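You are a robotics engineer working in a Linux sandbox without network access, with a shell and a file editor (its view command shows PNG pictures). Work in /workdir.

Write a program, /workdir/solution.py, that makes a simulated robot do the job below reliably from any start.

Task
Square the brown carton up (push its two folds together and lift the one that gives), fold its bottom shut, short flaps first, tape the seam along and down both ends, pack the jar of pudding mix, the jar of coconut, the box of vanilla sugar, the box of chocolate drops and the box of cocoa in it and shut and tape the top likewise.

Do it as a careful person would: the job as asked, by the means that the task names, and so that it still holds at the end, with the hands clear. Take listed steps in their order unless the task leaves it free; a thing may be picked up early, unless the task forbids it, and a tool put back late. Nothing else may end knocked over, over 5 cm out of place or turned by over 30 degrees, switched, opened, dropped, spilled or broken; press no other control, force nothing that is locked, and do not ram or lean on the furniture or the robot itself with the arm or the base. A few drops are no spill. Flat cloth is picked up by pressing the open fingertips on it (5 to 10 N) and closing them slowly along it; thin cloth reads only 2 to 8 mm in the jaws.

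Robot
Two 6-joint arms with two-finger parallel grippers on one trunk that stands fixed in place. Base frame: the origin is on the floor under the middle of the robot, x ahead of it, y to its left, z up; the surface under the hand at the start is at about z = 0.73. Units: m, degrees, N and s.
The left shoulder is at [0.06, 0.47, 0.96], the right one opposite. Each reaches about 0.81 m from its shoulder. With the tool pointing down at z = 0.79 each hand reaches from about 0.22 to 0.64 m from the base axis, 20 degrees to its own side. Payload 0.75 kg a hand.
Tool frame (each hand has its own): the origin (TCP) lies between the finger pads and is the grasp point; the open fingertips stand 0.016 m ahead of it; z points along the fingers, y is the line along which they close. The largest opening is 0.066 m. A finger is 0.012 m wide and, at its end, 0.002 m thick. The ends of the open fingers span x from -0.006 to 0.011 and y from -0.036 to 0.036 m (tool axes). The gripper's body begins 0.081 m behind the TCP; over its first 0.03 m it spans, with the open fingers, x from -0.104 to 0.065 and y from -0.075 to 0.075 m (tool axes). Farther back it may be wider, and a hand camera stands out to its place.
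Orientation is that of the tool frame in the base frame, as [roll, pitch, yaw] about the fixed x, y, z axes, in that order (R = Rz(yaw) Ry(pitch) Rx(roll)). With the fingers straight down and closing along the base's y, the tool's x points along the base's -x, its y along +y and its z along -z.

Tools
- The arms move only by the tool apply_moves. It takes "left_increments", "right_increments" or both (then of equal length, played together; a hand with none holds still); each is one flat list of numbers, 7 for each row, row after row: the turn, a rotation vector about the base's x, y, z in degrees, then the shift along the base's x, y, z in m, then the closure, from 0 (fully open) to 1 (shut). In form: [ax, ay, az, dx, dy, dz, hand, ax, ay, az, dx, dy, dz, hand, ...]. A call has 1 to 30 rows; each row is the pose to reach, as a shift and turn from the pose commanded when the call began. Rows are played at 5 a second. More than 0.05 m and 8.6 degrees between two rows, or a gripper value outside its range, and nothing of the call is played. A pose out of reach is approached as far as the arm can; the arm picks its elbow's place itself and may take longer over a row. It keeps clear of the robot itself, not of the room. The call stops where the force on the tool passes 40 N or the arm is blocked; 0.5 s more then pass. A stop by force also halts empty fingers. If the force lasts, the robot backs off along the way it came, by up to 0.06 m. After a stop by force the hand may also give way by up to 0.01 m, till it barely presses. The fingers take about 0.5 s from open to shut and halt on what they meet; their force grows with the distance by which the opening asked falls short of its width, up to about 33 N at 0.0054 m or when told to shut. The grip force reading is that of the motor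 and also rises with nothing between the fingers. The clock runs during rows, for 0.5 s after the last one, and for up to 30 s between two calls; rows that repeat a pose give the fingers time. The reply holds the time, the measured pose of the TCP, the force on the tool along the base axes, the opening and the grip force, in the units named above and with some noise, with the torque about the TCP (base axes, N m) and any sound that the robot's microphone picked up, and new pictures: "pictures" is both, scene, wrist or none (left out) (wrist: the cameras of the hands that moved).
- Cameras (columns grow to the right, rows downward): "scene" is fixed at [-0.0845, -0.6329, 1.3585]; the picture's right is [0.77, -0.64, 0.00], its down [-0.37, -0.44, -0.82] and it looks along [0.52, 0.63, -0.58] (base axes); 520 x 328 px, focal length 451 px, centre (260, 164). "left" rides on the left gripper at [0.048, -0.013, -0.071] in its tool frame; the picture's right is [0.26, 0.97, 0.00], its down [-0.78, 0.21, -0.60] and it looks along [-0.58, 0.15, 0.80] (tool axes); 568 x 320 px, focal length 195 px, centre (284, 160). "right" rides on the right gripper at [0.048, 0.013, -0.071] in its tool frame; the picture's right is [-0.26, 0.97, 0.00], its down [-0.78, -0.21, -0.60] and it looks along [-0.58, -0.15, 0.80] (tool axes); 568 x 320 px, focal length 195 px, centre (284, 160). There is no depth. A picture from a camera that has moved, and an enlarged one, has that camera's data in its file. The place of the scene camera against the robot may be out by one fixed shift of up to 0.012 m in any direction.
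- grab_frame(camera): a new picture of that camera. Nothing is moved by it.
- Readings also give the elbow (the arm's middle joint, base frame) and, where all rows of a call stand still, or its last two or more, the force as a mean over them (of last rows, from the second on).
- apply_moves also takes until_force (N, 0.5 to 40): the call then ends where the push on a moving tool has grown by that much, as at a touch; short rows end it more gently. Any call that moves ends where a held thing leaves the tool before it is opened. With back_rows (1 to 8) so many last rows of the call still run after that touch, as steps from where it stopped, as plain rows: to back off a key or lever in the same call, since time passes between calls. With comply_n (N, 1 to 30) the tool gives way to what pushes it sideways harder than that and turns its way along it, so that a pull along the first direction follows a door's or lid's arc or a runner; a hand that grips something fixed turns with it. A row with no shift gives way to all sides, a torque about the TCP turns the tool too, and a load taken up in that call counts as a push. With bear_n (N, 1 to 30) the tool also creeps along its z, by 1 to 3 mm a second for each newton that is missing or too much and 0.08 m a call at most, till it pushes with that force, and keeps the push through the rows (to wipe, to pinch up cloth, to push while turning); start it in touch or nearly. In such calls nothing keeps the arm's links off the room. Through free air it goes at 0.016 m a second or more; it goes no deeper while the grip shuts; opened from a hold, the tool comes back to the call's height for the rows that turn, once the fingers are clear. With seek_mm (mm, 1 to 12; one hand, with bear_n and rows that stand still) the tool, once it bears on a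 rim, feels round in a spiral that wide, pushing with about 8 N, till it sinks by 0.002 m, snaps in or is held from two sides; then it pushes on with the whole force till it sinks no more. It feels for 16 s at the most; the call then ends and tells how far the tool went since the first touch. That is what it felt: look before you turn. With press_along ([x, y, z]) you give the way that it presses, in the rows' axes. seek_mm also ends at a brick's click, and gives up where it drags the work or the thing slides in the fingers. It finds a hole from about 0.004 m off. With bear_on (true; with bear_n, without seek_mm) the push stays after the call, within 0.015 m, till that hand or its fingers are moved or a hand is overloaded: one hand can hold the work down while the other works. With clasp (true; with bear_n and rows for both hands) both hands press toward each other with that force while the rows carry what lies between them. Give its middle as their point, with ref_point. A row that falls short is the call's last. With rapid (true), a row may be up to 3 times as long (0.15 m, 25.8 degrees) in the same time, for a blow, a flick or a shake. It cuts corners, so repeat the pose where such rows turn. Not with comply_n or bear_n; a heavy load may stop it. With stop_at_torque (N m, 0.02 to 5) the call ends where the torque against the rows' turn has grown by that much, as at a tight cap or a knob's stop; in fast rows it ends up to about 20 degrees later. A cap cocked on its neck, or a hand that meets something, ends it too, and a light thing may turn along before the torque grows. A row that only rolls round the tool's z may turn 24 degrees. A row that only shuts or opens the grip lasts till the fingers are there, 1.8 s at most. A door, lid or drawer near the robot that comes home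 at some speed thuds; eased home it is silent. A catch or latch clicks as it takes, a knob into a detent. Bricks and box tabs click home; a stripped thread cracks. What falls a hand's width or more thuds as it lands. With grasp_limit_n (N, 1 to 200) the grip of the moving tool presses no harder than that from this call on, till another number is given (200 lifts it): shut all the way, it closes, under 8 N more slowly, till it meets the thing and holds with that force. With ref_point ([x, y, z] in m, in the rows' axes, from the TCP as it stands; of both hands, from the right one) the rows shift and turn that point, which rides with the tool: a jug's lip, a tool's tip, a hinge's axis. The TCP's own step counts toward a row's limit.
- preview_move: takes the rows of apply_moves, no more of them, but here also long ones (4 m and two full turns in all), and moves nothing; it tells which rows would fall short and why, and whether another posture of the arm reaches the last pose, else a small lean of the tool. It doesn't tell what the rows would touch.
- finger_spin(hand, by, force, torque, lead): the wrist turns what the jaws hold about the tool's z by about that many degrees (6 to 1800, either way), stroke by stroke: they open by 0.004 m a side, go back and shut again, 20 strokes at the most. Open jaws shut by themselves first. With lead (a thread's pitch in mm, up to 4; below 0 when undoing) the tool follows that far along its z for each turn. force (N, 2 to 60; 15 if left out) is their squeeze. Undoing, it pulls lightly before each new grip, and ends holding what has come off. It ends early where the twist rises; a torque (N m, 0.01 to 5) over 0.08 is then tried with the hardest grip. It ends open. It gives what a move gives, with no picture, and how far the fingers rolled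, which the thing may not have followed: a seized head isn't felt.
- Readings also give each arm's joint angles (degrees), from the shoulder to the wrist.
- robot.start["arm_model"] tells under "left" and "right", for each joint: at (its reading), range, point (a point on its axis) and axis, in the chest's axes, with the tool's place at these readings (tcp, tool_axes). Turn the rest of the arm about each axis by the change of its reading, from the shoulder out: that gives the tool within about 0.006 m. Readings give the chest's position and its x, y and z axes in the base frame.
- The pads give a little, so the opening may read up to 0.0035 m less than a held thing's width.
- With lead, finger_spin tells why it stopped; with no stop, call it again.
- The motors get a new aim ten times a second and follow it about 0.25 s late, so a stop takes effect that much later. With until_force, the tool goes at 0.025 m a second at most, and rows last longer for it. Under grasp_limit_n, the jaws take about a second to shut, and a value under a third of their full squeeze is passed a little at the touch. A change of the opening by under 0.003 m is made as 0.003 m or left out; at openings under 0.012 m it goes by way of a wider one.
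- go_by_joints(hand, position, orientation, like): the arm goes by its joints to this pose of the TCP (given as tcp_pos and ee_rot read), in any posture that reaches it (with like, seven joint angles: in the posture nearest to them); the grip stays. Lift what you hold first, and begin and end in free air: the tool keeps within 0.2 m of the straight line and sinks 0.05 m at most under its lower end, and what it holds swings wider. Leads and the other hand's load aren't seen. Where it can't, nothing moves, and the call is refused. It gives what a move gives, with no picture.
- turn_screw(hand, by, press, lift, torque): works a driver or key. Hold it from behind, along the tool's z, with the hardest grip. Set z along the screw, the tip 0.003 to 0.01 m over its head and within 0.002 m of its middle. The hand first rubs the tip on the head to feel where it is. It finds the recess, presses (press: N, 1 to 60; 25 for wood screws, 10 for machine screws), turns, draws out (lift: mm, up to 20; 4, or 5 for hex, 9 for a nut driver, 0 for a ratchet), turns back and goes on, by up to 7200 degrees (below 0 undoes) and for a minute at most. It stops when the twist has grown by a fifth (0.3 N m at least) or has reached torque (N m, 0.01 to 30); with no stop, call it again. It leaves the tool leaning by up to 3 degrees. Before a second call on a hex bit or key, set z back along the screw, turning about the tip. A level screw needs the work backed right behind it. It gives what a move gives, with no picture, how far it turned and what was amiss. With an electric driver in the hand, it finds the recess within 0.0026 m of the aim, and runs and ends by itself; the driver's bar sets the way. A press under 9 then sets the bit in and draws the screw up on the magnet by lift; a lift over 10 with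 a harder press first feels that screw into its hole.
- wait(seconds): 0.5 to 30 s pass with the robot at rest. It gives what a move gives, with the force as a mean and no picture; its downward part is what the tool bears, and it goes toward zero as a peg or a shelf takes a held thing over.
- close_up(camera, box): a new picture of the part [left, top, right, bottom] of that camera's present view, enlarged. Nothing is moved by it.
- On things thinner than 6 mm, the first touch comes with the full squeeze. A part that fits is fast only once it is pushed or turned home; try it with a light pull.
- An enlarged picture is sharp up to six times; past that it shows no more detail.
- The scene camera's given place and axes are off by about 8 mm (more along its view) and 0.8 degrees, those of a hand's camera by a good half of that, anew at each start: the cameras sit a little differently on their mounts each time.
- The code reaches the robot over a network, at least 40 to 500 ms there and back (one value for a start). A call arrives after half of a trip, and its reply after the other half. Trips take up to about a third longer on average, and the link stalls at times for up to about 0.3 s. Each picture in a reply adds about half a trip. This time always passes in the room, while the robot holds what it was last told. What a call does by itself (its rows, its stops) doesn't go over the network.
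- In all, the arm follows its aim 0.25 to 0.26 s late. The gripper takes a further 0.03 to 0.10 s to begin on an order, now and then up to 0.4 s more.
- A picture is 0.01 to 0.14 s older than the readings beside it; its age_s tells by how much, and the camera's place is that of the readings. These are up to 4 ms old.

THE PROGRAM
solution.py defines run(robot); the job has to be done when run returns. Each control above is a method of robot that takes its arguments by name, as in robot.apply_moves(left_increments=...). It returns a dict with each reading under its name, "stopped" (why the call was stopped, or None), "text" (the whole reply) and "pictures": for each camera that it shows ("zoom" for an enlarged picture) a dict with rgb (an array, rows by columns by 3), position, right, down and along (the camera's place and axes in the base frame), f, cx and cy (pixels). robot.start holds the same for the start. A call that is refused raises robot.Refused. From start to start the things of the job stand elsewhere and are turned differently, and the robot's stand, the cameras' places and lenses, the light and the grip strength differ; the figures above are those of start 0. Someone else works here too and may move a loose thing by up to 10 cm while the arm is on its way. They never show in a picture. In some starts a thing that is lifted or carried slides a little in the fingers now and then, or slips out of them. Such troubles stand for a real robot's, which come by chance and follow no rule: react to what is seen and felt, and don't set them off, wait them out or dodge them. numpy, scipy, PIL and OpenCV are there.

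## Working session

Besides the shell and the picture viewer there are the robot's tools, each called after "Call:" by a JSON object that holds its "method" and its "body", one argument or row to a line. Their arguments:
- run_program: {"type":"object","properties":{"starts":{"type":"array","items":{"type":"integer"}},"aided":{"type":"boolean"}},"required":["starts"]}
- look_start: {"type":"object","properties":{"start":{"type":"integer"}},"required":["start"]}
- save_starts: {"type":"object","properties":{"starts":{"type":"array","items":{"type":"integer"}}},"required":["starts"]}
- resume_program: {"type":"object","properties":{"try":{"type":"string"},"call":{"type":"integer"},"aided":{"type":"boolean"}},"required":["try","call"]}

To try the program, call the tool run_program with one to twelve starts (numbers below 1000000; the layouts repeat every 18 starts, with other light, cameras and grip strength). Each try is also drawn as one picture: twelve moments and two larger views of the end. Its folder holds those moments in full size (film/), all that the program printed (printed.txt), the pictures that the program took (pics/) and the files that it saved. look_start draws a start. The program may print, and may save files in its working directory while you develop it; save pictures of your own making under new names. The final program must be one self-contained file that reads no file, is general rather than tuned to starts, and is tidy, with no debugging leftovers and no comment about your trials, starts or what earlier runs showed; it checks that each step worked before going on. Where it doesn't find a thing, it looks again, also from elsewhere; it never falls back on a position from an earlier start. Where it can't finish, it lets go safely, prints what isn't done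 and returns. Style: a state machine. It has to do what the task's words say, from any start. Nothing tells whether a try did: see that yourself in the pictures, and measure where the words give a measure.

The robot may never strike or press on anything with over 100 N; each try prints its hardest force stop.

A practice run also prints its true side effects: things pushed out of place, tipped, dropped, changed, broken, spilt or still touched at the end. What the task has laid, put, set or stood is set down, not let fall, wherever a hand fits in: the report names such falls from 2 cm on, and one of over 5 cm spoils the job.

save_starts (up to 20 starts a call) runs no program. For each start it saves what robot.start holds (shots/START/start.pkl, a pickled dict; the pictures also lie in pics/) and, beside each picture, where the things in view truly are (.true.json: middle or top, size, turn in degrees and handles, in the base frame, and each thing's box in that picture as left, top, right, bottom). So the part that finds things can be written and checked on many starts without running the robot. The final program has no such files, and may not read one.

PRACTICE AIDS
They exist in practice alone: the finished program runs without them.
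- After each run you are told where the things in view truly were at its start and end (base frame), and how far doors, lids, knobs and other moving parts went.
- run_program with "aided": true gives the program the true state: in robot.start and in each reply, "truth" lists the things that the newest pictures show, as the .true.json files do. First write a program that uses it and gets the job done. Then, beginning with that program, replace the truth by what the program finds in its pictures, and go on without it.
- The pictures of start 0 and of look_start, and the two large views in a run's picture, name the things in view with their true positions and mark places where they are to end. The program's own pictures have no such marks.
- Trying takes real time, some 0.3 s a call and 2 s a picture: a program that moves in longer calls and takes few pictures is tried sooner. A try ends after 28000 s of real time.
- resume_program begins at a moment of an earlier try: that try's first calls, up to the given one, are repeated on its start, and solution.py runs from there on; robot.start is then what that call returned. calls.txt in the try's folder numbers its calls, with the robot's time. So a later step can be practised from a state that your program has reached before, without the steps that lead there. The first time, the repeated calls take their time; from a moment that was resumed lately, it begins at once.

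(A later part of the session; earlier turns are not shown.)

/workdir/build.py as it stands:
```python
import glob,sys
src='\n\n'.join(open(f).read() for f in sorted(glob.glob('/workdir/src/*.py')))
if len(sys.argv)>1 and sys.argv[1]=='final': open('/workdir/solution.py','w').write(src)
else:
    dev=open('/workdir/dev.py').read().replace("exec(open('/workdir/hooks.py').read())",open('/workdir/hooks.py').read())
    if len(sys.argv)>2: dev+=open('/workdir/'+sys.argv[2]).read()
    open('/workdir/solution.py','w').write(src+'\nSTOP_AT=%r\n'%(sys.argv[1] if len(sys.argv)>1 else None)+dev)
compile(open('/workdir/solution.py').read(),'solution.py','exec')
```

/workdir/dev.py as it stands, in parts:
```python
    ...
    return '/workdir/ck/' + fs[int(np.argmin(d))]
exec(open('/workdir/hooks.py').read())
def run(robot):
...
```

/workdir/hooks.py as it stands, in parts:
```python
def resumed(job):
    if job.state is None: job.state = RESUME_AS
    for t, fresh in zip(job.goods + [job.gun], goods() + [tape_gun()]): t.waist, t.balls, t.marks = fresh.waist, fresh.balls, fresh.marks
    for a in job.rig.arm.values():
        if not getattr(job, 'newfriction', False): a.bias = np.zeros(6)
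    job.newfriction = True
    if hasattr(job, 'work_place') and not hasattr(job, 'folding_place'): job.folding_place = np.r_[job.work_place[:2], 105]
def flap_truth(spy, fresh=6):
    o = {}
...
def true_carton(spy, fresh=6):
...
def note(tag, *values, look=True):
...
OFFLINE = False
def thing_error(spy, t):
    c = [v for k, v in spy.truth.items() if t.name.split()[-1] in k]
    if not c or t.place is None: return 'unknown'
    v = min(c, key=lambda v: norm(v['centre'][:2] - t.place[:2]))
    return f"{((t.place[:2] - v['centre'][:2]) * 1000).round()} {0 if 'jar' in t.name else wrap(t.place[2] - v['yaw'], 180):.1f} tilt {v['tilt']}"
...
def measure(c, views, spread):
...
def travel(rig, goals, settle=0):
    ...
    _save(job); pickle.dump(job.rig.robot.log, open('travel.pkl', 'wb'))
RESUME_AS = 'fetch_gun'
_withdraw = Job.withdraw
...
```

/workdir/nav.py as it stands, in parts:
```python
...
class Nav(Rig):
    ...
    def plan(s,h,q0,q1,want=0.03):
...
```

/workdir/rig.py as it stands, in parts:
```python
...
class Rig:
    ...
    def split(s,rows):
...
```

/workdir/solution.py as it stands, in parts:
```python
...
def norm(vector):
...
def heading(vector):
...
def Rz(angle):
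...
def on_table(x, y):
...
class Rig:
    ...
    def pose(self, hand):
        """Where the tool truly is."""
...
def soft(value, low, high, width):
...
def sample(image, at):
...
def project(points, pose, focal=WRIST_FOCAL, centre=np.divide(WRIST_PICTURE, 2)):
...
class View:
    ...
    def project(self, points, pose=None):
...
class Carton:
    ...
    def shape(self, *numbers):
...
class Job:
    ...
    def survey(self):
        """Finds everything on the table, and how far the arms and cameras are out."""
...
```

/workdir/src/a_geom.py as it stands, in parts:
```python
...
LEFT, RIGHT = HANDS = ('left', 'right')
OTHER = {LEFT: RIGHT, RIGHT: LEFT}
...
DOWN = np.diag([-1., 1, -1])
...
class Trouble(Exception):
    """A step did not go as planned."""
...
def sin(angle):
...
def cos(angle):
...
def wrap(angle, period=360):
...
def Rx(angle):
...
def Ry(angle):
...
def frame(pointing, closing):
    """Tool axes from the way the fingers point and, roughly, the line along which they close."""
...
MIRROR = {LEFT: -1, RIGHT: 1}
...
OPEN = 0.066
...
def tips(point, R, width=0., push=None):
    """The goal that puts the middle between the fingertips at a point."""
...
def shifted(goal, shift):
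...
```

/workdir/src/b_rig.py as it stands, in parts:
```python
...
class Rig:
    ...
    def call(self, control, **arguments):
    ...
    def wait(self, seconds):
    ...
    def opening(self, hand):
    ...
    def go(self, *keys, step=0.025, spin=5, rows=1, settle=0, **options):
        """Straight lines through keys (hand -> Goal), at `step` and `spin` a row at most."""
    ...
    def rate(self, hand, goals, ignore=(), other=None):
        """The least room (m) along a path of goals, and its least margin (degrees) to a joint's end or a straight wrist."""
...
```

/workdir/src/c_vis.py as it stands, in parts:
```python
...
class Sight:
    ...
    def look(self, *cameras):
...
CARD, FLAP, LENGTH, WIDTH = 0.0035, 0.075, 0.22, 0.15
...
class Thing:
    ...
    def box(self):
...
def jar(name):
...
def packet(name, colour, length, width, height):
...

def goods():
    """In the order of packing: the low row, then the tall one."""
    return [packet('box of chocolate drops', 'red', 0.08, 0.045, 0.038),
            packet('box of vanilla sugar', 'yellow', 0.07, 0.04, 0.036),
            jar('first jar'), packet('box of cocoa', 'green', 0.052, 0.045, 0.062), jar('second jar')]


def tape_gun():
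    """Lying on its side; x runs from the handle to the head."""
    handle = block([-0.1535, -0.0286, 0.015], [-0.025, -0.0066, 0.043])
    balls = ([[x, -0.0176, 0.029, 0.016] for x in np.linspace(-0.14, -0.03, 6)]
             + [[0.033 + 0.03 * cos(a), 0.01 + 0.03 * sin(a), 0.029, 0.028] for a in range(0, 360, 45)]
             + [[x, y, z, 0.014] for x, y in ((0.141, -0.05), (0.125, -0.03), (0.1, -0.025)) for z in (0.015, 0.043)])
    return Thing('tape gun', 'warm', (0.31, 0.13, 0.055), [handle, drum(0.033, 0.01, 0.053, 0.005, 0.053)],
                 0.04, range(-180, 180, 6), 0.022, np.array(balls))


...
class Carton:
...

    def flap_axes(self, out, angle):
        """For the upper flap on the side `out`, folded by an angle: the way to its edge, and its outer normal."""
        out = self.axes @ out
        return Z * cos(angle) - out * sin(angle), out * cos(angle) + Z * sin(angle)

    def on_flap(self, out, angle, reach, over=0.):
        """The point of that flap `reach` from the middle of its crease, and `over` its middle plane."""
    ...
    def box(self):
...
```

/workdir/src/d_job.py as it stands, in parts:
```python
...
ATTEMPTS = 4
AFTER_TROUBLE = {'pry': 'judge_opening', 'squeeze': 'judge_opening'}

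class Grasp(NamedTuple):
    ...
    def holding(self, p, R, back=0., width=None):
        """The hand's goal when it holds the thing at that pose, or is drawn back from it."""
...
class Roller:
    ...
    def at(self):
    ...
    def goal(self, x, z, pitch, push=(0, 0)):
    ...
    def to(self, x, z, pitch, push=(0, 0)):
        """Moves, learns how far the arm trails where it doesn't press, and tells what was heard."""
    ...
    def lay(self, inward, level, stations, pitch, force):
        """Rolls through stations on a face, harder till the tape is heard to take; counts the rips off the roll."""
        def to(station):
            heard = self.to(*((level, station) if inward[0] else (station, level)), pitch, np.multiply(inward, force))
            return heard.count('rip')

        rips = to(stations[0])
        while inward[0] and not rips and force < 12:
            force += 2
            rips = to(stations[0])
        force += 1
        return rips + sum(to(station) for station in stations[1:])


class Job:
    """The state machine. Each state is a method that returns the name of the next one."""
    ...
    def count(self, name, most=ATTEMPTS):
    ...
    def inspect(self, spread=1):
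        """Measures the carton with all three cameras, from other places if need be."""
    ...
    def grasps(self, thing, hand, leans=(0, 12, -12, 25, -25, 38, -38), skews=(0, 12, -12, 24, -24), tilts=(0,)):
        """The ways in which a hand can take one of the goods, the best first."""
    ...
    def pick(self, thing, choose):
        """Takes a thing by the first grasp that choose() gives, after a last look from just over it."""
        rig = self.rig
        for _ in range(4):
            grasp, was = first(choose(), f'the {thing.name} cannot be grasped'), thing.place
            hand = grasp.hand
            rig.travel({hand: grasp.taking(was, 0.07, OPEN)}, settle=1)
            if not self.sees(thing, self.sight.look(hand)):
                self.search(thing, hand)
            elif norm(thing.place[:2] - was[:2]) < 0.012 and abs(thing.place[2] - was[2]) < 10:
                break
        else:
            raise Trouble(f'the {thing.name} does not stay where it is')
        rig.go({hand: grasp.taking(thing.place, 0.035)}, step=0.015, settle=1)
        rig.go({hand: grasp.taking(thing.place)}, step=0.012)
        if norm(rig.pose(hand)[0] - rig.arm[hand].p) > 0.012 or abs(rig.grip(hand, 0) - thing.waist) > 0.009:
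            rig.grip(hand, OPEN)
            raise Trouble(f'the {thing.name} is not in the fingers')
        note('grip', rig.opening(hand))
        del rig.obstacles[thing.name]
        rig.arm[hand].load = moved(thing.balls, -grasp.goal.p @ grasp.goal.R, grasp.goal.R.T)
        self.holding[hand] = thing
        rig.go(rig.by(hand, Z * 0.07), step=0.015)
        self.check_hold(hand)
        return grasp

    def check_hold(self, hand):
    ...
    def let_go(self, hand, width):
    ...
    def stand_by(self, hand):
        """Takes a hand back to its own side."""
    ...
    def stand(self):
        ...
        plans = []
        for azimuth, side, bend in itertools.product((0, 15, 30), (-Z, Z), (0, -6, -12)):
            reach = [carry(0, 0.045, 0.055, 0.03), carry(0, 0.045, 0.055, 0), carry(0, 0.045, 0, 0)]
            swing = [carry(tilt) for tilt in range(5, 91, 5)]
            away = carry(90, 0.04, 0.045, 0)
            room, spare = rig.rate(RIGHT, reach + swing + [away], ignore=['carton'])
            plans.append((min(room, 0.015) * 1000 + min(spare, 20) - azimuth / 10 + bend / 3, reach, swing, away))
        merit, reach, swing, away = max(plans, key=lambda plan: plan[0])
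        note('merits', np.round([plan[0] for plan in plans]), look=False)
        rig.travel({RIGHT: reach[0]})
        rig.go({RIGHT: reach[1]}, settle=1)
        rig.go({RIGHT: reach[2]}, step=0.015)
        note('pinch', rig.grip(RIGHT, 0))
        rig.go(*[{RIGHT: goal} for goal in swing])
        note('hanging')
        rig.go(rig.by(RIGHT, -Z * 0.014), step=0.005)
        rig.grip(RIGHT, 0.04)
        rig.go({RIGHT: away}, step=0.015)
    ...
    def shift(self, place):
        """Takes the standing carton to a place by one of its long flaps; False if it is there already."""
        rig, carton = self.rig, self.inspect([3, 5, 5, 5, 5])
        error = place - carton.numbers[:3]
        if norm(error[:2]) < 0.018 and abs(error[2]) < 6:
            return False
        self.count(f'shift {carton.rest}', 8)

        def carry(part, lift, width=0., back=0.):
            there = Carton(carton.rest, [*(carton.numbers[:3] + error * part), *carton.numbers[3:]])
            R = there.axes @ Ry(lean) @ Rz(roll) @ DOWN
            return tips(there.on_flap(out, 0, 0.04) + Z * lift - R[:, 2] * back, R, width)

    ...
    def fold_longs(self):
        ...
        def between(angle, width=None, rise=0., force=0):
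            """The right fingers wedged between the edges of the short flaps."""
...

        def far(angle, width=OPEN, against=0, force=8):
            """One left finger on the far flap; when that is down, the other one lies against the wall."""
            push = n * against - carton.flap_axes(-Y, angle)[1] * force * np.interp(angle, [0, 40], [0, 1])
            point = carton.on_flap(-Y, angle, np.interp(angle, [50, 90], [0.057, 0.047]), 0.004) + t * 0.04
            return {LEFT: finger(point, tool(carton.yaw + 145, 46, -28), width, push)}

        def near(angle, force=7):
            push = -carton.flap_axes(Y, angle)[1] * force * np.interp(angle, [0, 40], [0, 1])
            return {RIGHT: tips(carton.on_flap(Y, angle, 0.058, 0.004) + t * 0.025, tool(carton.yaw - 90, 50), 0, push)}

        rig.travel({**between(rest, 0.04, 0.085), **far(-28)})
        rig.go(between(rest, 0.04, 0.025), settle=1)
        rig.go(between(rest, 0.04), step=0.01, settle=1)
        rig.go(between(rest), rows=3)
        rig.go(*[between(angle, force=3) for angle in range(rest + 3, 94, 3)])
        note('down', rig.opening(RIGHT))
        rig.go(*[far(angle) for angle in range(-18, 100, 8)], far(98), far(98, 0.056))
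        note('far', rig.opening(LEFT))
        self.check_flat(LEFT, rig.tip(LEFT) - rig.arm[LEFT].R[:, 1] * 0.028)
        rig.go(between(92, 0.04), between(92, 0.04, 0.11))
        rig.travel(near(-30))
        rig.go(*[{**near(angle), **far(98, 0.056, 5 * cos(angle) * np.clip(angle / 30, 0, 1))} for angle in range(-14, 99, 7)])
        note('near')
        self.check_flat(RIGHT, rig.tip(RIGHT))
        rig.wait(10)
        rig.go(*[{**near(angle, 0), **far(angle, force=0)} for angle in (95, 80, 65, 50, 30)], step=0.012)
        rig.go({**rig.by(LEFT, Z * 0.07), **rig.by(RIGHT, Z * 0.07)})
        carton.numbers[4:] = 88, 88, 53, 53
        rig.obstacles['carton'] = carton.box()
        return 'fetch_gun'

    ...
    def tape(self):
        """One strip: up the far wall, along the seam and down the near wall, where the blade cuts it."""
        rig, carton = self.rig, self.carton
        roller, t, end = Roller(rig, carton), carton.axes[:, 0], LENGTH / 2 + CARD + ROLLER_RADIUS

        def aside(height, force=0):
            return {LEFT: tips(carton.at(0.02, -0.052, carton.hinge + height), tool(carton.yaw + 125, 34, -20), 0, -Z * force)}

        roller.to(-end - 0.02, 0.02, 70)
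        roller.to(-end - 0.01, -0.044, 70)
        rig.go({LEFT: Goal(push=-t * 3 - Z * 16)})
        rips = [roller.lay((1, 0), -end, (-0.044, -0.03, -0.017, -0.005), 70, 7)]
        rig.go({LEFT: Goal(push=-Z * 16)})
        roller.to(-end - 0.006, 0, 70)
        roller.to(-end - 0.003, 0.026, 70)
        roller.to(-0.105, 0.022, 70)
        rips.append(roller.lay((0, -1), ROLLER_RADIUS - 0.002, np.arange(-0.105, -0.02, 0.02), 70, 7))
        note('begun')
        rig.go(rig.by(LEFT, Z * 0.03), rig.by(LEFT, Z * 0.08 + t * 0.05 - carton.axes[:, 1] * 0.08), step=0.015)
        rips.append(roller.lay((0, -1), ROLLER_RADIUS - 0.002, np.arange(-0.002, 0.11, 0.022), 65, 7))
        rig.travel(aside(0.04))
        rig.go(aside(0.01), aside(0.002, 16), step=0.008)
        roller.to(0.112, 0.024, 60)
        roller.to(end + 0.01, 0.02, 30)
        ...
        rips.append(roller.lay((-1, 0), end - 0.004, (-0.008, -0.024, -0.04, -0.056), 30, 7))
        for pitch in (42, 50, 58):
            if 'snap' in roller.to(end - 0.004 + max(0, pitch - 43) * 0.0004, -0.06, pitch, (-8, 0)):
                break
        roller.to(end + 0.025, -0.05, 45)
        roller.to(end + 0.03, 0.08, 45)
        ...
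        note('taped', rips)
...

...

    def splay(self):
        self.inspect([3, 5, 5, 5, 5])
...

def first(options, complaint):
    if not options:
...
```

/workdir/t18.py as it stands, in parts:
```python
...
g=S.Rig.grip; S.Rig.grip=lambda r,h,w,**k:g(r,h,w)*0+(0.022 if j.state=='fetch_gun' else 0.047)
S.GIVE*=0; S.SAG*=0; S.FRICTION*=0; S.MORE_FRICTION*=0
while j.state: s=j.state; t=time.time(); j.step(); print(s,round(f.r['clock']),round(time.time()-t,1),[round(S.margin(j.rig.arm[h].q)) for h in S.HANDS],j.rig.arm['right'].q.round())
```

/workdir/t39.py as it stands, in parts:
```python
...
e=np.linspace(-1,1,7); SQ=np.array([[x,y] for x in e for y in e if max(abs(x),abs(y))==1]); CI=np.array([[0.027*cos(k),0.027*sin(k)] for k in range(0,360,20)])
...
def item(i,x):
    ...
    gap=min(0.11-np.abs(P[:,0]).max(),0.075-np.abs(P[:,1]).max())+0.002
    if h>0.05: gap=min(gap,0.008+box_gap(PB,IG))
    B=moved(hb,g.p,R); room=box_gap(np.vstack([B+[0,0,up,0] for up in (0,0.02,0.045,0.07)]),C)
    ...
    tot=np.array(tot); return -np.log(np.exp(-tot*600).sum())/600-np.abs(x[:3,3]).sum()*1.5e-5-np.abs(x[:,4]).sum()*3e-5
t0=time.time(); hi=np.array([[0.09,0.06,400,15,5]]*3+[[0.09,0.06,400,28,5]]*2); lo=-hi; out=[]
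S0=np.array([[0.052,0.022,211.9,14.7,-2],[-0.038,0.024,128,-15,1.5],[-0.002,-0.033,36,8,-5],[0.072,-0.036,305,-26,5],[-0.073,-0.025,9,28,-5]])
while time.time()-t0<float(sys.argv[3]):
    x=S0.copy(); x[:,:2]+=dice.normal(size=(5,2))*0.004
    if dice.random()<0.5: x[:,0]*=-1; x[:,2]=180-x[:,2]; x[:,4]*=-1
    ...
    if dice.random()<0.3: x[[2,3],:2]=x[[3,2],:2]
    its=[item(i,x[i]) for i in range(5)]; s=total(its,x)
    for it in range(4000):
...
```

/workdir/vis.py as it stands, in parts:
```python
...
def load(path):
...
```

View /workdir/view/m.png

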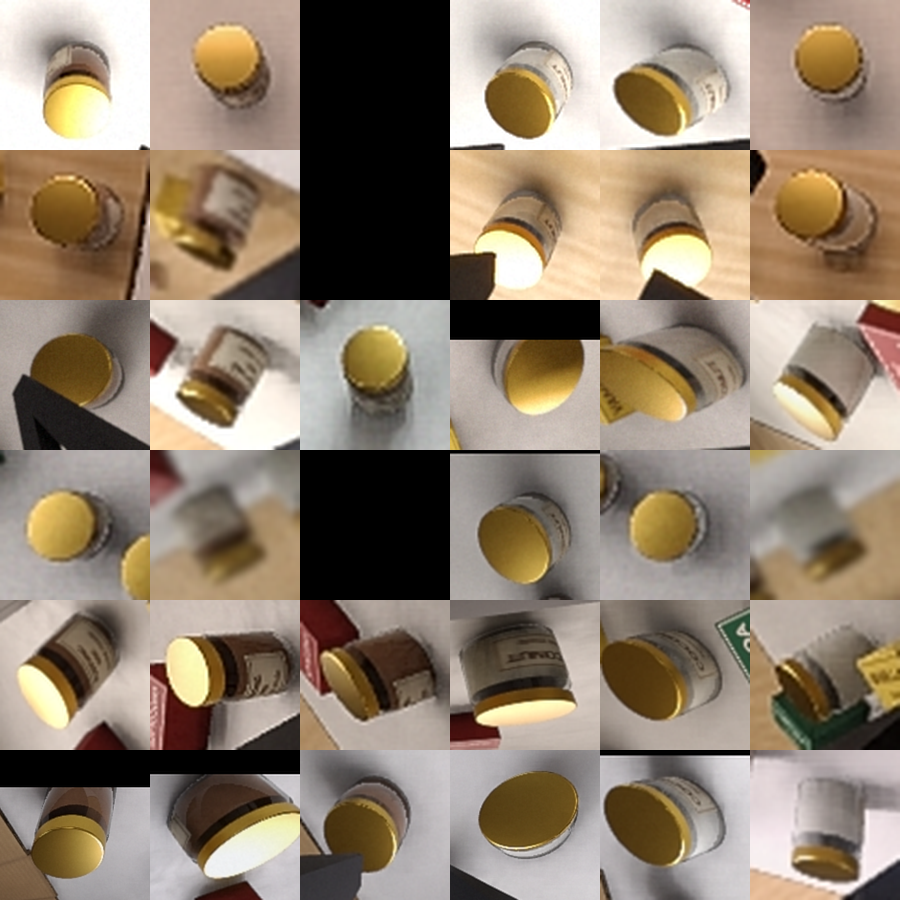

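```bash
cd /workdir && cat > t40.py <<'EOF'
import glob,pickle,numpy as np
from solution import *
for run in sorted(glob.glob('runs/0[67]*/survey.pkl')):
    views,c,err,truth,log=pickle.load(open(run,'rb')); o=[]
    for name in ('jar of pudding mix','jar of coconut'):
        if name not in truth: continue
        P=np.array(truth[name]['centre']); s=[]
        for v in views:
            toward=heading(v.pose[0]-P)
            pts=np.array([on_table(*P[:2])+Rz(toward+a)@[0.026,0,z] for a in range(-50,51,20) for z in (0.008,0.02,0.032)])
            uv,d=v.project(pts); ok=(d>0.05)&((uv>1)&(uv<np.array(v.rgb.shape[1::-1])-2)).all(1)&(sample(v.blind,uv)==0)
            level=norm((v.pose[0]-P)[:2])/norm(v.pose[0]-P)
            hue,st,br=v.colours
            if level>0.3 and ok.any(): s+=list(sample(st*soft(hue,-10,55,10),uv[ok]))
        o.append((len(s),round(float(np.mean(s)),3)) if s else None)
    print(run,o)
EOF
python t40.py; sleep 100; cat /tmp/l35.txt
```

```text
runs/067_start7/survey.pkl [(37, 0.062), (76, 0.001)]
runs/068_start7/survey.pkl [(42, 0.069), (72, 0.001)]
runs/069_start7/survey.pkl [(45, 0.074), (84, 0.114)]
runs/072_start10/survey.pkl [(39, 0.032), (99, 0.008)]
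runs/072_start13/survey.pkl [(44, 0.088), (37, 0.009)]
runs/072_start3/survey.pkl [(87, 0.139), (54, 0.003)]
runs/072_start9/survey.pkl [(125, 0.188), (55, 0.002)]
```

```bash
sleep 30; cat /tmp/l35.txt
```

```text
(no output)
```

```bash
sleep 15; cat /tmp/l35.txt; ps aux | grep t39 | head -3; cd /workdir; diff t38.py t39.py
```

```text
score 0.0024 37
3 [  0.071  -0.04  136.902  24.832   1.885] wall 0.008 others 1 room 0.0048 1 spare 11
4 [ -0.072  -0.036 221.415 -27.984   0.517] wall 0.0105 others 0.0892 room 0.0081 0.057 spare 17
1 [ -0.039   0.032  95.625 -15.      5.   ] wall 0.0058 others 0.0093 room 0.0069 0.0158 spare 15
0 [  0.032   0.026 134.302  -4.824  -5.   ] wall 0.0051 others 0.0072 room 0.0115 0.0193 spare 25
2 [  0.001  -0.028 227.912  -2.668   0.339] wall 0.0124 others 0.0084 room 0.0099 0.0106 spare 23
score 0.0021 37
3 [ -0.061  -0.045 242.765 -28.     -5.   ] wall 0.0038 others 1 room 0.0078 1 spare 18
4 [  0.065  -0.038 135.009  22.526   0.384] wall 0.0102 others 0.0717 room 0.0072 0.052 spare 12
1 [  0.026   0.026 134.436  -6.334  -2.852] wall 0.0103 others 0.0102 room 0.0098 0.0244 spare 25
0 [ -0.046   0.026 131.133 -12.009   5.   ] wall 0.0041 others 0.0078 room 0.0071 0.0062 spare 18
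2 [  0.003  -0.025 225.432  -0.451   0.331] wall 0.0159 others 0.0058 room 0.0104 0.0079 spare 20
score 0.0021 37
3 [ -0.063  -0.043 236.485 -25.587  -3.741] wall 0.0056 others 1 room 0.0066 1 spare 18
4 [  0.071  -0.036 133.325  22.762  -2.679] wall 0.0122 others 0.0795 room 0.0066 0.0537 spare 11
1 [  0.029   0.024 135.678  -5.606  -1.783] wall 0.0126 others 0.009 room 0.009 0.0251 spare 26
0 [ -0.043   0.025 129.855 -11.276   5.   ] wall 0.0045 others 0.0086 room 0.0078 0.0054 spare 18
2 [  0.005  -0.035 119.134   2.865   2.923] wall 0.0062 others 0.0076 room 0.0111 0.0083 spare 24
agent     9562  0.0  0.0   4320  2608 ?        S    17:53   0:00 grep t39
29c29,30
<     for i,(gap,room,sp,PB,B,bx) in enumerate(its):
---
>     for i in (3,4,1,0,2):
>         gap,room,sp,PB,B,bx=its[i]
```

```bash
cd /workdir && python - <<'EOF'
s=open('t39.py').read()
s=s.replace("if h>0.05: gap","if h>0.065: gap")
a=s.index("    x=S0.copy()"); b=s.index("    its=[item")
s=s[:a]+'''    six=np.array([[a,n] for a in (-0.065,0,0.065) for n in (-0.035,0.035)])
    if len(out)>25 and dice.random()<0.6:
        x=sorted(out,key=lambda e:-e[0])[dice.integers(6)][1].copy()
        if dice.random()<0.3: x[:,0]*=-1; x[:,2]=(180-x[:,2])%360; x[:,4]*=-1
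        elif dice.random()<0.3: x[:,1]*=-1; x[:,2]=-x[:,2]%360; x[:,4]*=-1
        else: i,j=dice.permutation(5)[:2]; x[[i,j]]=x[[j,i]]; x=np.clip(x,lo,hi)
    else:
        x=np.zeros((5,5)); x[:,:2]=six[dice.permutation(6)[:5]]; x[:,2]=dice.choice([90,135,180,225,270],5)
        for i in range(5):
            x[i,3]=np.clip(-(Rz(x[i,2])[:2,0]@x[i,:2])*350,lo[i,3],hi[i,3])
'''+s[b:]
s=s.replace("[[0.09,0.06,400,15,5]]*3","[[0.09,0.06,400,22,5]]*3")
open('t39.py','w').write(s)
EOF
(python t39.py 40 0 330 > /tmp/l35.txt 2>&1 &); (python t39.py 40 1 330 > /tmp/l50.txt 2>&1 &)
```

```text
(no output)
```

```bash
cd /workdir && python - <<'EOF'
s=open('src/d_job.py').read()
a=s.index("    def splay(self):"); b=s.index("def first(options")
s=s[:a]+'''    # ------------------------------------------------------------ packing

    def splay(self):
        """Bends both long flaps outward, each with one finger, to make room for the hand."""
        rig, carton = self.rig, self.inspect([3, 5, 5, 15, 15])
        if max(carton.numbers[6:]) < -25:
            return 'pack'
        self.count('bend')

        def hook(hand, angle, force=0, back=0.):
            out = Y * MIRROR[hand]
            R = carton.axes @ Ry(lean) @ frame(-Z * cos(tilt) - out * sin(tilt), out * side)
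            point = carton.on_flap(out, angle, 0.054, -0.002) + R[:, 1] * side * 0.025 - R[:, 2] * back
            return tips(point, R, 0.05, carton.flap_axes(out, angle)[1] * force)

        paths = {}
        for hand in HANDS:
            plans, now = [], carton.numbers[6 if hand == RIGHT else 7]
            for lean, tilt, side in itertools.product((0, 15, 30, -15), (25, 35), (1, -1)):
                path = ([hook(hand, now + 27, 0, 0.05), hook(hand, now + 27)]
                        + [hook(hand, now + (-72 - now) * part, 8 * min(1, part * 3)) for part in np.linspace(0, 1, 10)]
                        + [hook(hand, -55), hook(hand, -20), hook(hand, -15, 0, 0.06)])
                room, spare = rig.rate(hand, path, ignore=['carton'])
                plans.append((min(room, 0.02) * 1000 + min(spare, 20) - abs(lean) / 5 - tilt / 5, path, lean, tilt, side))
            note('best', *np.array(max(plans, key=lambda plan: plan[0]), object)[[0, 2, 3, 4]], look=False)
            paths[hand] = max(plans, key=lambda plan: plan[0])[1]
        keys = [dict(zip(HANDS, goals)) for goals in zip(*paths.values())]
        rig.travel(keys[0], settle=1)
        rig.go(*keys[1:-3], step=0.01)
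        note('bent')
        rig.wait(5)
        rig.go(*keys[-3:], step=0.012)
        carton.numbers[6:] = -38
        rig.obstacles['carton'] = carton.box()
        return 'splay'

    def pack(self):
        """Sets the next of the goods down in its place in the carton, while the right hand's camera looks on."""
        rig, carton = self.rig, self.carton
        thing = next((thing for thing in self.goods if thing.place is not None), None)
        if thing is None:
            return 'fold_shorts'
        a, n, yaw, lean, tilt = thing.slot
        grasp = self.pick(thing, lambda: self.grasps(thing, LEFT, leans=[lean]))

        def over(height, width=0.):
            R = carton.axes @ Rz(yaw) @ Rx(tilt) @ Ry(lean) @ DOWN @ grasp.goal.R.T
            return {LEFT: grasp.holding(carton.at(a, n, 2 * CARD + height), R, width=width)}

        rig.travel(over(0.19), settle=1)
        self.check_hold(LEFT)
        if not carton.measure(self.sight.look('scene', *HANDS), [1, 3, 3, 5, 5]):
            raise Trouble('the carton cannot be made out')
        rig.go(over(0.19), over(0.075), settle=1)
        rig.go(over(0.003), step=0.012)
        note('lowered', rig.opening(LEFT))
        if rig.pose(LEFT)[0][2] > rig.arm[LEFT].p[2] + 0.012:
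            raise Trouble(f'the {thing.name} does not go down')
        rig.go(over(-0.002), step=0.005)
        self.let_go(LEFT, min(OPEN, thing.waist + 0.013))
        thing.place = None
        rig.go(over(0.06, None), over(0.17, None))
        packed(self, thing)
        return 'pack'


'''+s[b:]
s=s.replace('''        note('grip', rig.opening(hand))
        del rig''','''        off = (rig.pose(hand)[0] - rig.arm[hand].p) @ rig.arm[hand].R * [1, 0, 1]
        note('grip', rig.opening(hand), off, look=False)
        grasp = grasp._replace(goal=shifted(grasp.goal, grasp.goal.R @ off))
        del rig''')
open('src/d_job.py','w').write(s)
s=open('hooks.py').read()
s+='''
def packed(job, thing):
    spy = job.rig.robot
    if OFFLINE or not spy.truth: return
    job.rig.call('grab_frame', camera='left'); job.rig.call('grab_frame', camera='scene'); t = true_carton(spy, 2); o = []
    for k, v in spy.truth.items():
        if ('jar' in k or 'box' in k) and v['at'] > spy.n - 2 and t is not None:
            p = (np.array(v['centre']) - on_table(*t[:2])) @ Rz(t[2])
            if norm(p) < 0.15: o.append(f"{k.split()[-1]} {(p * 1000).round()} {wrap(v['yaw'] - t[2], 180):.0f} tilt {v['tilt']}")
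    print('   packed', thing.slot, '|', '; '.join(o), t)
'''
s=s.replace("t.waist, t.balls, t.marks = fresh.waist, fresh.balls, fresh.marks","t.waist, t.balls, t.marks = fresh.waist, fresh.balls, fresh.marks")
open('hooks.py','w').write(s)
EOF
sleep 200; cat /tmp/l35.txt /tmp/l50.txt
```

```text
(no output)
```

```bash
sleep 45; cat /tmp/l35.txt /tmp/l50.txt
```

```text
(no output)
```

```bash
sleep 25; cat /tmp/l35.txt /tmp/l50.txt
```

```text
score 0.0035 84
3 [ -0.063  -0.032 223.476 -27.325   0.061] wall 0.016 others 1 room 0.0125 1 spare 19
4 [ -0.073   0.035 133.084 -27.401   4.259] wall 0.0097 others 0.014 room 0.0089 0.0148 spare 21
1 [ -0.002   0.03  225.503   6.152  -5.   ] wall 0.0064 others 0.0095 room 0.0091 0.0111 spare 18
0 [  0.059  -0.008 137.124   9.668  -5.   ] wall 0.0064 others 0.01 room 0.0076 0.0421 spare 22
2 [  0.006  -0.035 226.982 -12.84    1.43 ] wall 0.006 others 0.007 room 0.0108 0.0087 spare 27
score 0.0035 84
3 [ -0.076   0.031 144.24  -28.      0.633] wall 0.0065 others 1 room 0.0082 1 spare 20
4 [ -0.067  -0.037 231.762 -27.267  -4.346] wall 0.0118 others 0.0142 room 0.01 0.0096 spare 19
1 [ -0.007   0.028 229.809   5.573  -5.   ] wall 0.0077 others 0.0097 room 0.0085 0.0094 spare 18
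0 [  0.057  -0.005 139.423   9.134  -5.   ] wall 0.0083 others 0.0095 room 0.0089 0.0415 spare 22
2 [  0.005  -0.035 229.867  -2.862   4.027] wall 0.006 others 0.007 room 0.0098 0.0094 spare 17
score 0.0035 84
3 [ -0.075   0.034 138.13  -26.863   2.056] wall 0.0082 others 1 room 0.0083 1 spare 20
4 [ -0.064  -0.037 232.41  -28.     -3.227] wall 0.0113 others 0.0172 room 0.0102 0.0108 spare 19
1 [ -0.006   0.029 227.894   6.601  -5.   ] wall 0.0065 others 0.0081 room 0.0093 0.008 spare 17
0 [  0.056  -0.006 137.671   8.275  -4.829] wall 0.0092 others 0.0094 room 0.0088 0.0421 spare 22
2 [  0.004  -0.034 228.795  -7.682   2.005] wall 0.0063 others 0.0073 room 0.01 0.0092 spare 25
score 0.0037 83
3 [  0.075   0.034  39.127 -27.221  -0.489] wall 0.0081 others 1 room 0.0083 1 spare 13
4 [  0.052  -0.027 223.396   4.979   5.   ] wall 0.0216 others 0.0107 room 0.0098 0.0293 spare 26
1 [  0.004   0.029 132.62   -6.456  -5.   ] wall 0.0071 others 0.0105 room 0.0098 0.0096 spare 20
0 [ -0.044  -0.024 222.434 -19.495  -3.235] wall 0.0071 others 0.0106 room 0.0127 0.0141 spare 20
2 [ -0.068   0.031 133.433 -22.      5.   ] wall 0.0078 others 0.0082 room 0.0097 0.0143 spare 20
score 0.0032 83
3 [  0.074   0.026  40.333 -25.678  -1.931] wall 0.009 others 1 room 0.009 1 spare 13
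4 [  0.043  -0.03  227.029   1.527   4.835] wall 0.0187 others 0.01 room 0.0111 0.0355 spare 27
1 [ -0.002   0.028 128.867  -9.443  -3.316] wall 0.0068 others 0.011 room 0.0112 0.0107 spare 21
0 [ -0.047  -0.026 217.486 -22.     -1.636] wall 0.0065 others 0.0094 room 0.0096 0.011 spare 20
2 [ -0.069   0.03  133.641 -22.      5.   ] wall 0.0064 others 0.0072 room 0.0084 0.0108 spare 20
score 0.0024 83
3 [ -0.076   0.027 326.659  27.597  -1.326] wall 0.0073 others 1 room 0.0085 1 spare 18
4 [ -0.024  -0.042 245.694 -16.252   0.018] wall 0.0068 others 0.0318 room 0.0149 0.0182 spare 19
1 [ -0.009   0.028 305.457   6.375   5.   ] wall 0.0067 others 0.0087 room 0.0075 0.0075 spare 17
0 [  0.057  -0.029 148.478  20.536   3.205] wall 0.006 others 0.007 room 0.0074 0.0101 spare 15
2 [  0.06    0.036  55.779 -22.     -5.   ] wall 0.0053 others 0.0071 room 0.0092 0.0258 spare 17
```

```bash
cd /workdir && python - <<'EOF'
s=open('src/c_vis.py').read()
a=s.index("def goods():"); b=s.index("def tape_gun")
s=s[:a]+'''def goods():
    """In the order of packing."""
    return [jar('jar of pudding mix'), jar('jar of coconut'), packet('box of vanilla sugar', 'yellow', 0.07, 0.04, 0.036),
            packet('box of chocolate drops', 'red', 0.08, 0.045, 0.038), packet('box of cocoa', 'green', 0.052, 0.045, 0.062)]


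'''+s[b:]
open('src/c_vis.py','w').write(s)
s=open('src/d_job.py').read()
s=s.replace('''AFTER_TROUBLE =''','''# Where each of the goods goes in the carton (along and across its seam), and the hand's yaw, lean and tilt there.
SLOTS = {'jar of pudding mix': (-0.075, 0.032, 143, -28, 0), 'jar of coconut': (-0.067, -0.037, 232, -27, -3),
         'box of vanilla sugar': (-0.007, 0.028, 230, 6, -5), 'box of chocolate drops': (0.057, -0.005, 139, 9, -5),
         'box of cocoa': (0.005, -0.035, 230, -3, 3)}
AFTER_TROUBLE =''')
s=s.replace("thing.slot","SLOTS[thing.name]")
open('src/d_job.py','w').write(s)
s=open('hooks.py').read()
s=s.replace("thing.slot","SLOTS[thing.name]")
s=s.replace("    for t, fresh in zip(job.goods","""    if job.goods[0].name != goods()[0].name:
        g = job.goods; job.goods = [g[2], g[4], g[1], g[0], g[3]]
        for t, new in zip(job.goods, goods()):
            if t.name in job.rig.obstacles: job.rig.obstacles[new.name] = job.rig.obstacles.pop(t.name)
            t.name = new.name
    for t, fresh in zip(job.goods""")
s=s.replace("RESUME_AS = 'fetch_gun'","RESUME_AS = 'splay'")
s=s.replace("    c = [v for k, v in spy.truth.items() if t.name.split()[-1] in k]","    c = [v for k, v in spy.truth.items() if ('jar' if 'jar' in t.name else t.name.split()[-1]) in k]")
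open('hooks.py','w').write(s)
s=open('t18.py').read()
s=s.replace("S.GIVE*=0","S.Job.check_flat=lambda *a:None\nS.GIVE*=0")
open('t18.py','w').write(s)
EOF
python build.py None && python t18.py 2>&1 | grep -v "^     #" | grep -A100 "^splay" | cut -c1-180
```

```text
splay 545 0.3 [31, 63] [ 63.   7. 108.  -8.  41. -72.]
splay 549 0.0 [63, 61] [56.  4. 94.  1. 65. -2.]
   grip #253 0.0 [0. 0. 0.] |  | lag [ 0. -0. -0.] [0. 0. 0.] F 2 1
   lowered #260 0.0 |  | lag [ 0. -0.  0.] [0. 0. 0.] F 2 1
pack 575 0.1 [32, 61] [56.  4. 94.  1. 65. -2.]
   grip #268 0.0 [ 0.  0. -0.] |  | lag [ 0. -0.  0.] [0. 0. 0.] F 2 1
   lowered #276 0.0 |  | lag [ 0. -0.  0.] [0. 0. 0.] F 2 1
pack 604 0.1 [25, 61] [56.  4. 94.  1. 65. -2.]
   grip #284 0.0 [-0.  0. -0.] |  | lag [ 0. -0.  0.] [0. 0. 0.] F 2 1
   lowered #291 0.0 |  | lag [ 0. -0.  0.] [0. 0. 0.] F 2 1
pack 631 0.1 [27, 61] [56.  4. 94.  1. 65. -2.]
   grip #299 0.0 [-0. -0. -0.] |  | lag [-0. -0.  0.] [0. 0. 0.] F 2 1
   lowered #306 0.0 |  | lag [ 0. -0. -0.] [0. 0. 0.] F 2 1
pack 656 0.1 [32, 61] [56.  4. 94.  1. 65. -2.]
   grip #314 0.0 [ 0. -0.  0.] |  | lag [-0. -0. -0.] [0. 0. 0.] F 2 1
   lowered #321 0.0 |  | lag [-0. -0.  0.] [0. 0. 0.] F 2 1
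pack 682 0.1 [28, 61] [56.  4. 94.  1. 65. -2.]
pack 682 0.0 [28, 61] [56.  4. 94.  1. 65. -2.]
   merits #328 [-1099. -1102. -1102. -1105. -1105. -1099. -1102. -1102.    16. -1105. -1099. -1102. -1102. -1105. -1105. -1099. -1102. -1102. -1105. -1105.    45.    42.    42.    
    39.    39. -1099. -1102. -1102. -1105. -1105. -1099. -1102. -1102. -1105. -1105.] |  | lag [-0. -0.  0.] [0. 0. 0.] F 2 1
   pinch #332 47.0 |  | lag [-0. -0.  0.] [ 0. -0.  0.] F 2 1
fold_shorts 702 0.2 [54, 55] [ 48.  13.  96.   0.  71. -57.]
   creased #342 |  | lag [-0. -0. -0.] [0. 0. 0.] F 2 1
   rest #344 |  | lag [-0. -0.  0.] [0. 0. 0.] F 2 1
fold_shorts 730 0.1 [33, 51] [ 17.  19.  98.  39.  67. -60.]
   merits #348 [-1099. -1102. -1102. -1105. -1105. -1099. -1102. -1102. -1105. -1105. -1099. -1102. -1102. -1105. -1105. -1099. -1102. -1102. -1105. -1105.    45.    42.    42.    
    39.    39.    45.    19.    27. -1105. -1105.    44.    22.    26. -1105. -1105.] |  | lag [ 0. -0.  0.] [0. 0. 0.] F 2 1
   pinch #352 47.0 |  | lag [ 0. -0.  0.] [-0.  0.  0.] F 2 1
fold_longs 749 0.2 [54, 55] [  39.   11.   98.    0.   71. -111.]
   down #364 55.2 |  | lag [ 0. -0.  0.] [0. 0. 0.] F 2 1
   far #365 56.0 |  | lag [ 0. -0.  0.] [0. 0. 0.] F 2 1
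   near #368 |  | lag [ 0. -0.  0.] [-0.  0.  0.] F 2 1
fold_longs 797 0.2 [38, 53] [ 36.  -7. 125.  34.  28. -49.]
   grip #380 0.0 [-0. -0.  0.] |  | lag [ 0. -0.  0.] [ 0.  0. -0.] F 2 1
fetch_gun 813 0.1 [36, 36] [-42.  34. 101.  73.  38.  67.]
   held #385 |  | lag [-0. -0.  0.] [ 0.  0. -0.] F 2 1
hold_shut 828 0.1 [25, 62] [ 29.   7.  84.   6.  48. -40.]
   begun #404 |  | lag [-0. -0.  0.] [0. 0. 0.] F 2 1
   taped #429 [0 0 0 0] |  | lag [-0.  0. -0.] [-0.  0.  0.] F 2 1
tape 894 0.1 [28, 52] [ 95.  11.  90. -57.  74.  34.]
stow_gun 914 0.1 [28, 33] [-50.  37. 110.  87.  45.  44.]
```

```bash
cd /workdir && python - <<'EOF'
s=open('src/d_job.py').read()
s=s.replace("""        rig, carton = self.rig, self.inspect([3, 5, 5, 15, 15])
        if max(carton.numbers[6:]) < -25:""","""        if self.shift(self.packing_place):
            return 'splay'
        rig, carton = self.rig, self.carton
        if max(carton.numbers[6:]) < -25:""")
s=s.replace("rig, carton = self.rig, self.inspect([3, 5, 5, 5, 5])\n        error","rig, carton = self.rig, self.inspect([3, 6, 6, 8, 8])\n        error")
s=s.replace("""            R = there.axes @ Ry(lean) @ Rz(roll) @ DOWN
            return tips(there.on_flap(out, 0, 0.04) + Z""","""            R = there.axes @ Rx(carton.angle(out) * out[1]) @ Ry(lean) @ Rz(roll) @ DOWN
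            return tips(there.on_flap(out, carton.angle(out), 0.04) + Z""")
s=s.replace("plans, now = [], carton.numbers[6 if hand == RIGHT else 7]","plans, now = [], carton.angle(Y * MIRROR[hand])")
s=s.replace("""        note('merits', np.round([plan[0] for plan in plans]), look=False)
        self.stand_by(OTHER[hand])""","""        note('merit', merit, hand, look=False)
        self.stand_by(OTHER[hand])""")
s=s.replace("""        rig.travel({**between(rest, 0.04, 0.085), **far(-28)})
""","""        rig.travel({**between(rest, 0.04, 0.085), LEFT: shifted(far(carton.angle(-Y) - 15)[LEFT], -n * 0.025)})
""")
s=s.replace("rig.go(*[far(angle) for angle in range(-18, 100, 8)], far(98), far(98, 0.056))","rig.go(*map(far, np.arange(carton.angle(-Y) - 15, 98, 8)), far(98), far(98, 0.056))")
s=s.replace("""        rig.travel(near(-30))
        rig.go(*[{**near(angle), **far(98, 0.056, 5 * cos(angle) * np.clip(angle / 30, 0, 1))} for angle in range(-14, 99, 7)])
""","""        rig.travel({RIGHT: shifted(near(carton.angle(Y) - 15)[RIGHT], n * 0.025)})
        rig.go(*[{**near(angle), **far(98, 0.056, 5 * cos(angle) * bent(Y, angle))}
                 for angle in (*np.arange(carton.angle(Y) - 15, 97, 7), 98)])
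""")
s=s.replace("""        def far(angle, width=OPEN, against=0, force=8):""","""        def bent(out, angle):
            return np.clip((angle - carton.angle(out)) / 40, 0, 1)

        def far(angle, width=OPEN, against=0, force=8):""")
s=s.replace("carton.flap_axes(-Y, angle)[1] * force * np.interp(angle, [0, 40], [0, 1])","carton.flap_axes(-Y, angle)[1] * force * bent(-Y, angle)")
s=s.replace("carton.flap_axes(Y, angle)[1] * force * np.interp(angle, [0, 40], [0, 1])","carton.flap_axes(Y, angle)[1] * force * bent(Y, angle)")
# tape
s=s.replace('''        rips = to(stations[0])
        while inward[0] and not rips and force < 12:
            force += 2
            rips = to(stations[0])
        force += 1
''','''        rips = to(stations[0])
        for wiggle in (0.005, 0, 0.005, 0):
            if inward[0] and not rips:
                force += 2.5
                rips = to(stations[0] + wiggle)
        force += 1
''')
s=s.replace("roller.to(-end - 0.01, -0.044, 70)","roller.to(-end - 0.01, -0.048, 70)").replace("(-0.044, -0.03, -0.017, -0.005), 70, 7)","(-0.048, -0.032, -0.018, -0.005), 70, 11)")
s=s.replace("""        for pitch in (42, 50, 58):
            if 'snap' in roller.to(end - 0.004 + max(0, pitch - 43) * 0.0004, -0.06, pitch, (-8, 0)):
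                break
""","""        roller.to(end - 0.004, -0.06, 52, (-8, 0))
""")
open('src/d_job.py','w').write(s)
s=open('src/c_vis.py').read()
s=s.replace('''    def flap_axes(self, out, angle):''','''    def angle(self, out):
        """How far the upper flap on the side `out` is folded."""
        return self.numbers[4 + np.argmax(np.array([X, -X, Y, -Y]) @ out)]

    def flap_axes(self, out, angle):''')
open('src/c_vis.py','w').write(s)
s=open('hooks.py').read()
s=s.replace("    job.newfriction = True\n","    job.newfriction = True\n    job.packing_place[1] = 0.47 - np.sqrt(0.54 ** 2 - (job.packing_place[0] - 0.06) ** 2)\n")
open('hooks.py','w').write(s)
EOF
python build.py None && python t18.py 2>&1 | grep -v "^     #" | tail -22 | cut -c1-180
```

```text
pack 682 0.0 [28, 61] [56.  4. 94.  1. 65. -2.]
   merit #328 42.0 right |  | lag [ 0. -0.  0.] [0. 0. 0.] F 2 1
   pinch #332 47.0 |  | lag [-0. -0. -0.] [0. 0. 0.] F 2 1
fold_shorts 702 0.2 [54, 57] [ 76.   6. 121. -49.  60.   5.]
   creased #342 |  | lag [-0. -0.  0.] [ 0. -0.  0.] F 2 1
   rest #344 |  | lag [ 0. -0.  0.] [0. 0. 0.] F 2 1
fold_shorts 730 0.1 [33, 51] [ 17.  19.  98.  39.  67. -60.]
   merit #348 39.0 right |  | lag [-0. -0.  0.] [-0.  0.  0.] F 2 1
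   pinch #352 47.0 |  | lag [-0. -0. -0.] [-0.  0. -0.] F 2 1
fold_longs 750 0.2 [54, 30] [ 58. -11. 148. -81.  29. -11.]
   down #364 55.2 |  | lag [ 0. -0.  0.] [0. 0. 0.] F 2 1
   far #365 56.0 |  | lag [ 0. -0.  0.] [0. 0. 0.] F 2 1
   near #368 |  | lag [ 0. -0.  0.] [-0.  0.  0.] F 2 1
fold_longs 800 0.5 [38, 53] [ 36.  -7. 125.  34.  28. -49.]
   grip #380 0.0 [0. 0. 0.] |  | lag [ 0. -0. -0.] [0. 0. 0.] F 2 1
fetch_gun 815 0.1 [36, 36] [-42.  34. 101.  73.  38.  67.]
   held #385 |  | lag [-0. -0.  0.] [ 0.  0. -0.] F 2 1
hold_shut 830 0.1 [25, 62] [ 29.   7.  84.   6.  48. -40.]
   begun #405 |  | lag [-0. -0.  0.] [0. 0. 0.] F 2 1
   taped #429 [0 0 0 0] |  | lag [-0.  0.  0.] [0. 0. 0.] F 2 1
tape 896 0.2 [28, 52] [ 95.  11.  90. -57.  74.  34.]
stow_gun 915 0.2 [28, 33] [-50.  37. 110.  87.  45.  44.]
```

Call:
{"method": "resume_program", "body": {
  "try": "076_start3",
  "call": 350,
  "aided": true
}}

```text
start 3: the program ran to its end; ended at 1253 s after 280 calls; force stops 0; side effects: none; picture: runs/077_start3/film.png
truly, at the start (base frame, m): brown carton middle [0.294, -0.153, 0.732], turned -88.0 degrees; jar of pudding mix middle [0.489, 0.02, 0.763], turned -91.0 degrees; brown carton inside top [0.25, -0.155, 0.808], turned -88.0 degrees; jar of coconut middle [0.369, 0.117, 0.763], turned -114.0 degrees; box of vanilla sugar middle [0.352, 0.02, 0.748], turned -91.0 degrees; box of chocolate drops middle [0.548, 0.14, 0.749], turned 109.0 degrees; box of cocoa middle [0.339, 0.208, 0.761], turned -154.0 degrees; brown carton back top flap middle [0.389, -0.299, 0.741], turned to 0.0 degrees (shut 90.0, open 0.0); brown carton back wall middle [0.3, -0.303, 0.741], turned to 178.0 degrees (shut 90.0, open 0.0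); brown carton front top flap middle [0.383, -0.149, 0.732], turned to 0.0 degrees (shut 90.0, open 0.0); brown carton left top flap middle [0.378, -0.114, 0.738], turned to 0.0 degrees (shut 90.0, open 0.0); brown carton left wall middle [0.293, -0.118, 0.738], turned to 2.0 degrees (shut 90.0, open 0.0); brown carton back bottom flap middle [0.212, -0.306, 0.741], turned to 0.0 degrees (shut 90.0, open 0.0); carton leaflet middle [0.637, -0.24, 0.863], turned -91.0 degrees; brown carton front bottom flap middle [0.205, -0.157, 0.732], turned to 0.0 degrees (shut 90.0, open 0.0); brown carton left bottom flap middle [0.208, -0.121, 0.738], turned to 0.0 degrees (shut 90.0, open 0.0)
truly, at the end (base frame, m): brown carton middle [0.364, -0.209, 0.782], turned 147.0 degrees; jar of coconut middle [0.45, -0.221, 0.77], turned 3.0 degrees; box of vanilla sugar middle [0.388, -0.172, 0.755], turned -164.0 degrees; brown carton back top flap middle [0.423, -0.11, 0.833], turned to 90.3 degrees (shut 90.0, open 0.0); brown carton right top flap middle [0.343, -0.103, 0.829], turned to 90.0 degrees (shut 90.0, open 0.0); brown carton front top flap middle [0.384, -0.177, 0.833], turned to 90.2 degrees (shut 90.0, open 0.0); brown carton back wall middle [0.444, -0.078, 0.782], turned to 91.5 degrees (shut 90.0, open 0.0); red tape gun middle [0.473, -0.583, 0.759], turned -7.0 degrees; brown carton left top flap middle [0.465, -0.184, 0.829], turned to 90.0 degrees (shut 90.0, open 0.0); brown carton right wall middle [0.31, -0.082, 0.782], turned to 88.5 degrees (shut 90.0, open 0.0); brown carton left bottom flap middle [0.465, -0.184, 0.735], turned to 89.7 degrees (shut 90.0, open 0.0); carton leaflet middle [0.66, -0.24, 0.863], turned -93.0 degrees
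truly, parts that move: brown carton back top flap turns from 90 (shut) to 0 (open) degrees: 0 at the start, -78 to 90.3 on the way, 90.3 at the end; brown carton back wall turns from 90 (shut) to 0 (open) degrees: 178 at the start, 91.5 to 178 on the way, 91.5 at the end; brown carton front top flap turns from 90 (shut) to 0 (open) degrees: 0 at the start, -76.5 to 90.3 on the way, 90.2 at the end; brown carton left top flap turns from 90 (shut) to 0 (open) degrees: 0 at the start, -1.1 to 110.6 on the way, 90 at the end; brown carton left wall turns from 90 (shut) to 0 (open) degrees: 2 at the start, 2 to 88.5 on the way, 88.5 at the end; brown carton back bottom flap turns from 90 (shut) to 0 (open) degrees: 0 at the start, 0 to 90.3 on the way, 90 at the end; brown carton front bottom flap turns from 90 (shut) to 0 (open) degrees: 0 at the start, 0 to 90.3 on the way, 90 at the end; brown carton left bottom flap turns from 90 (shut) to 0 (open) degrees: 0 at the start, 0 to 90 on the way, 89.7 at the end
```

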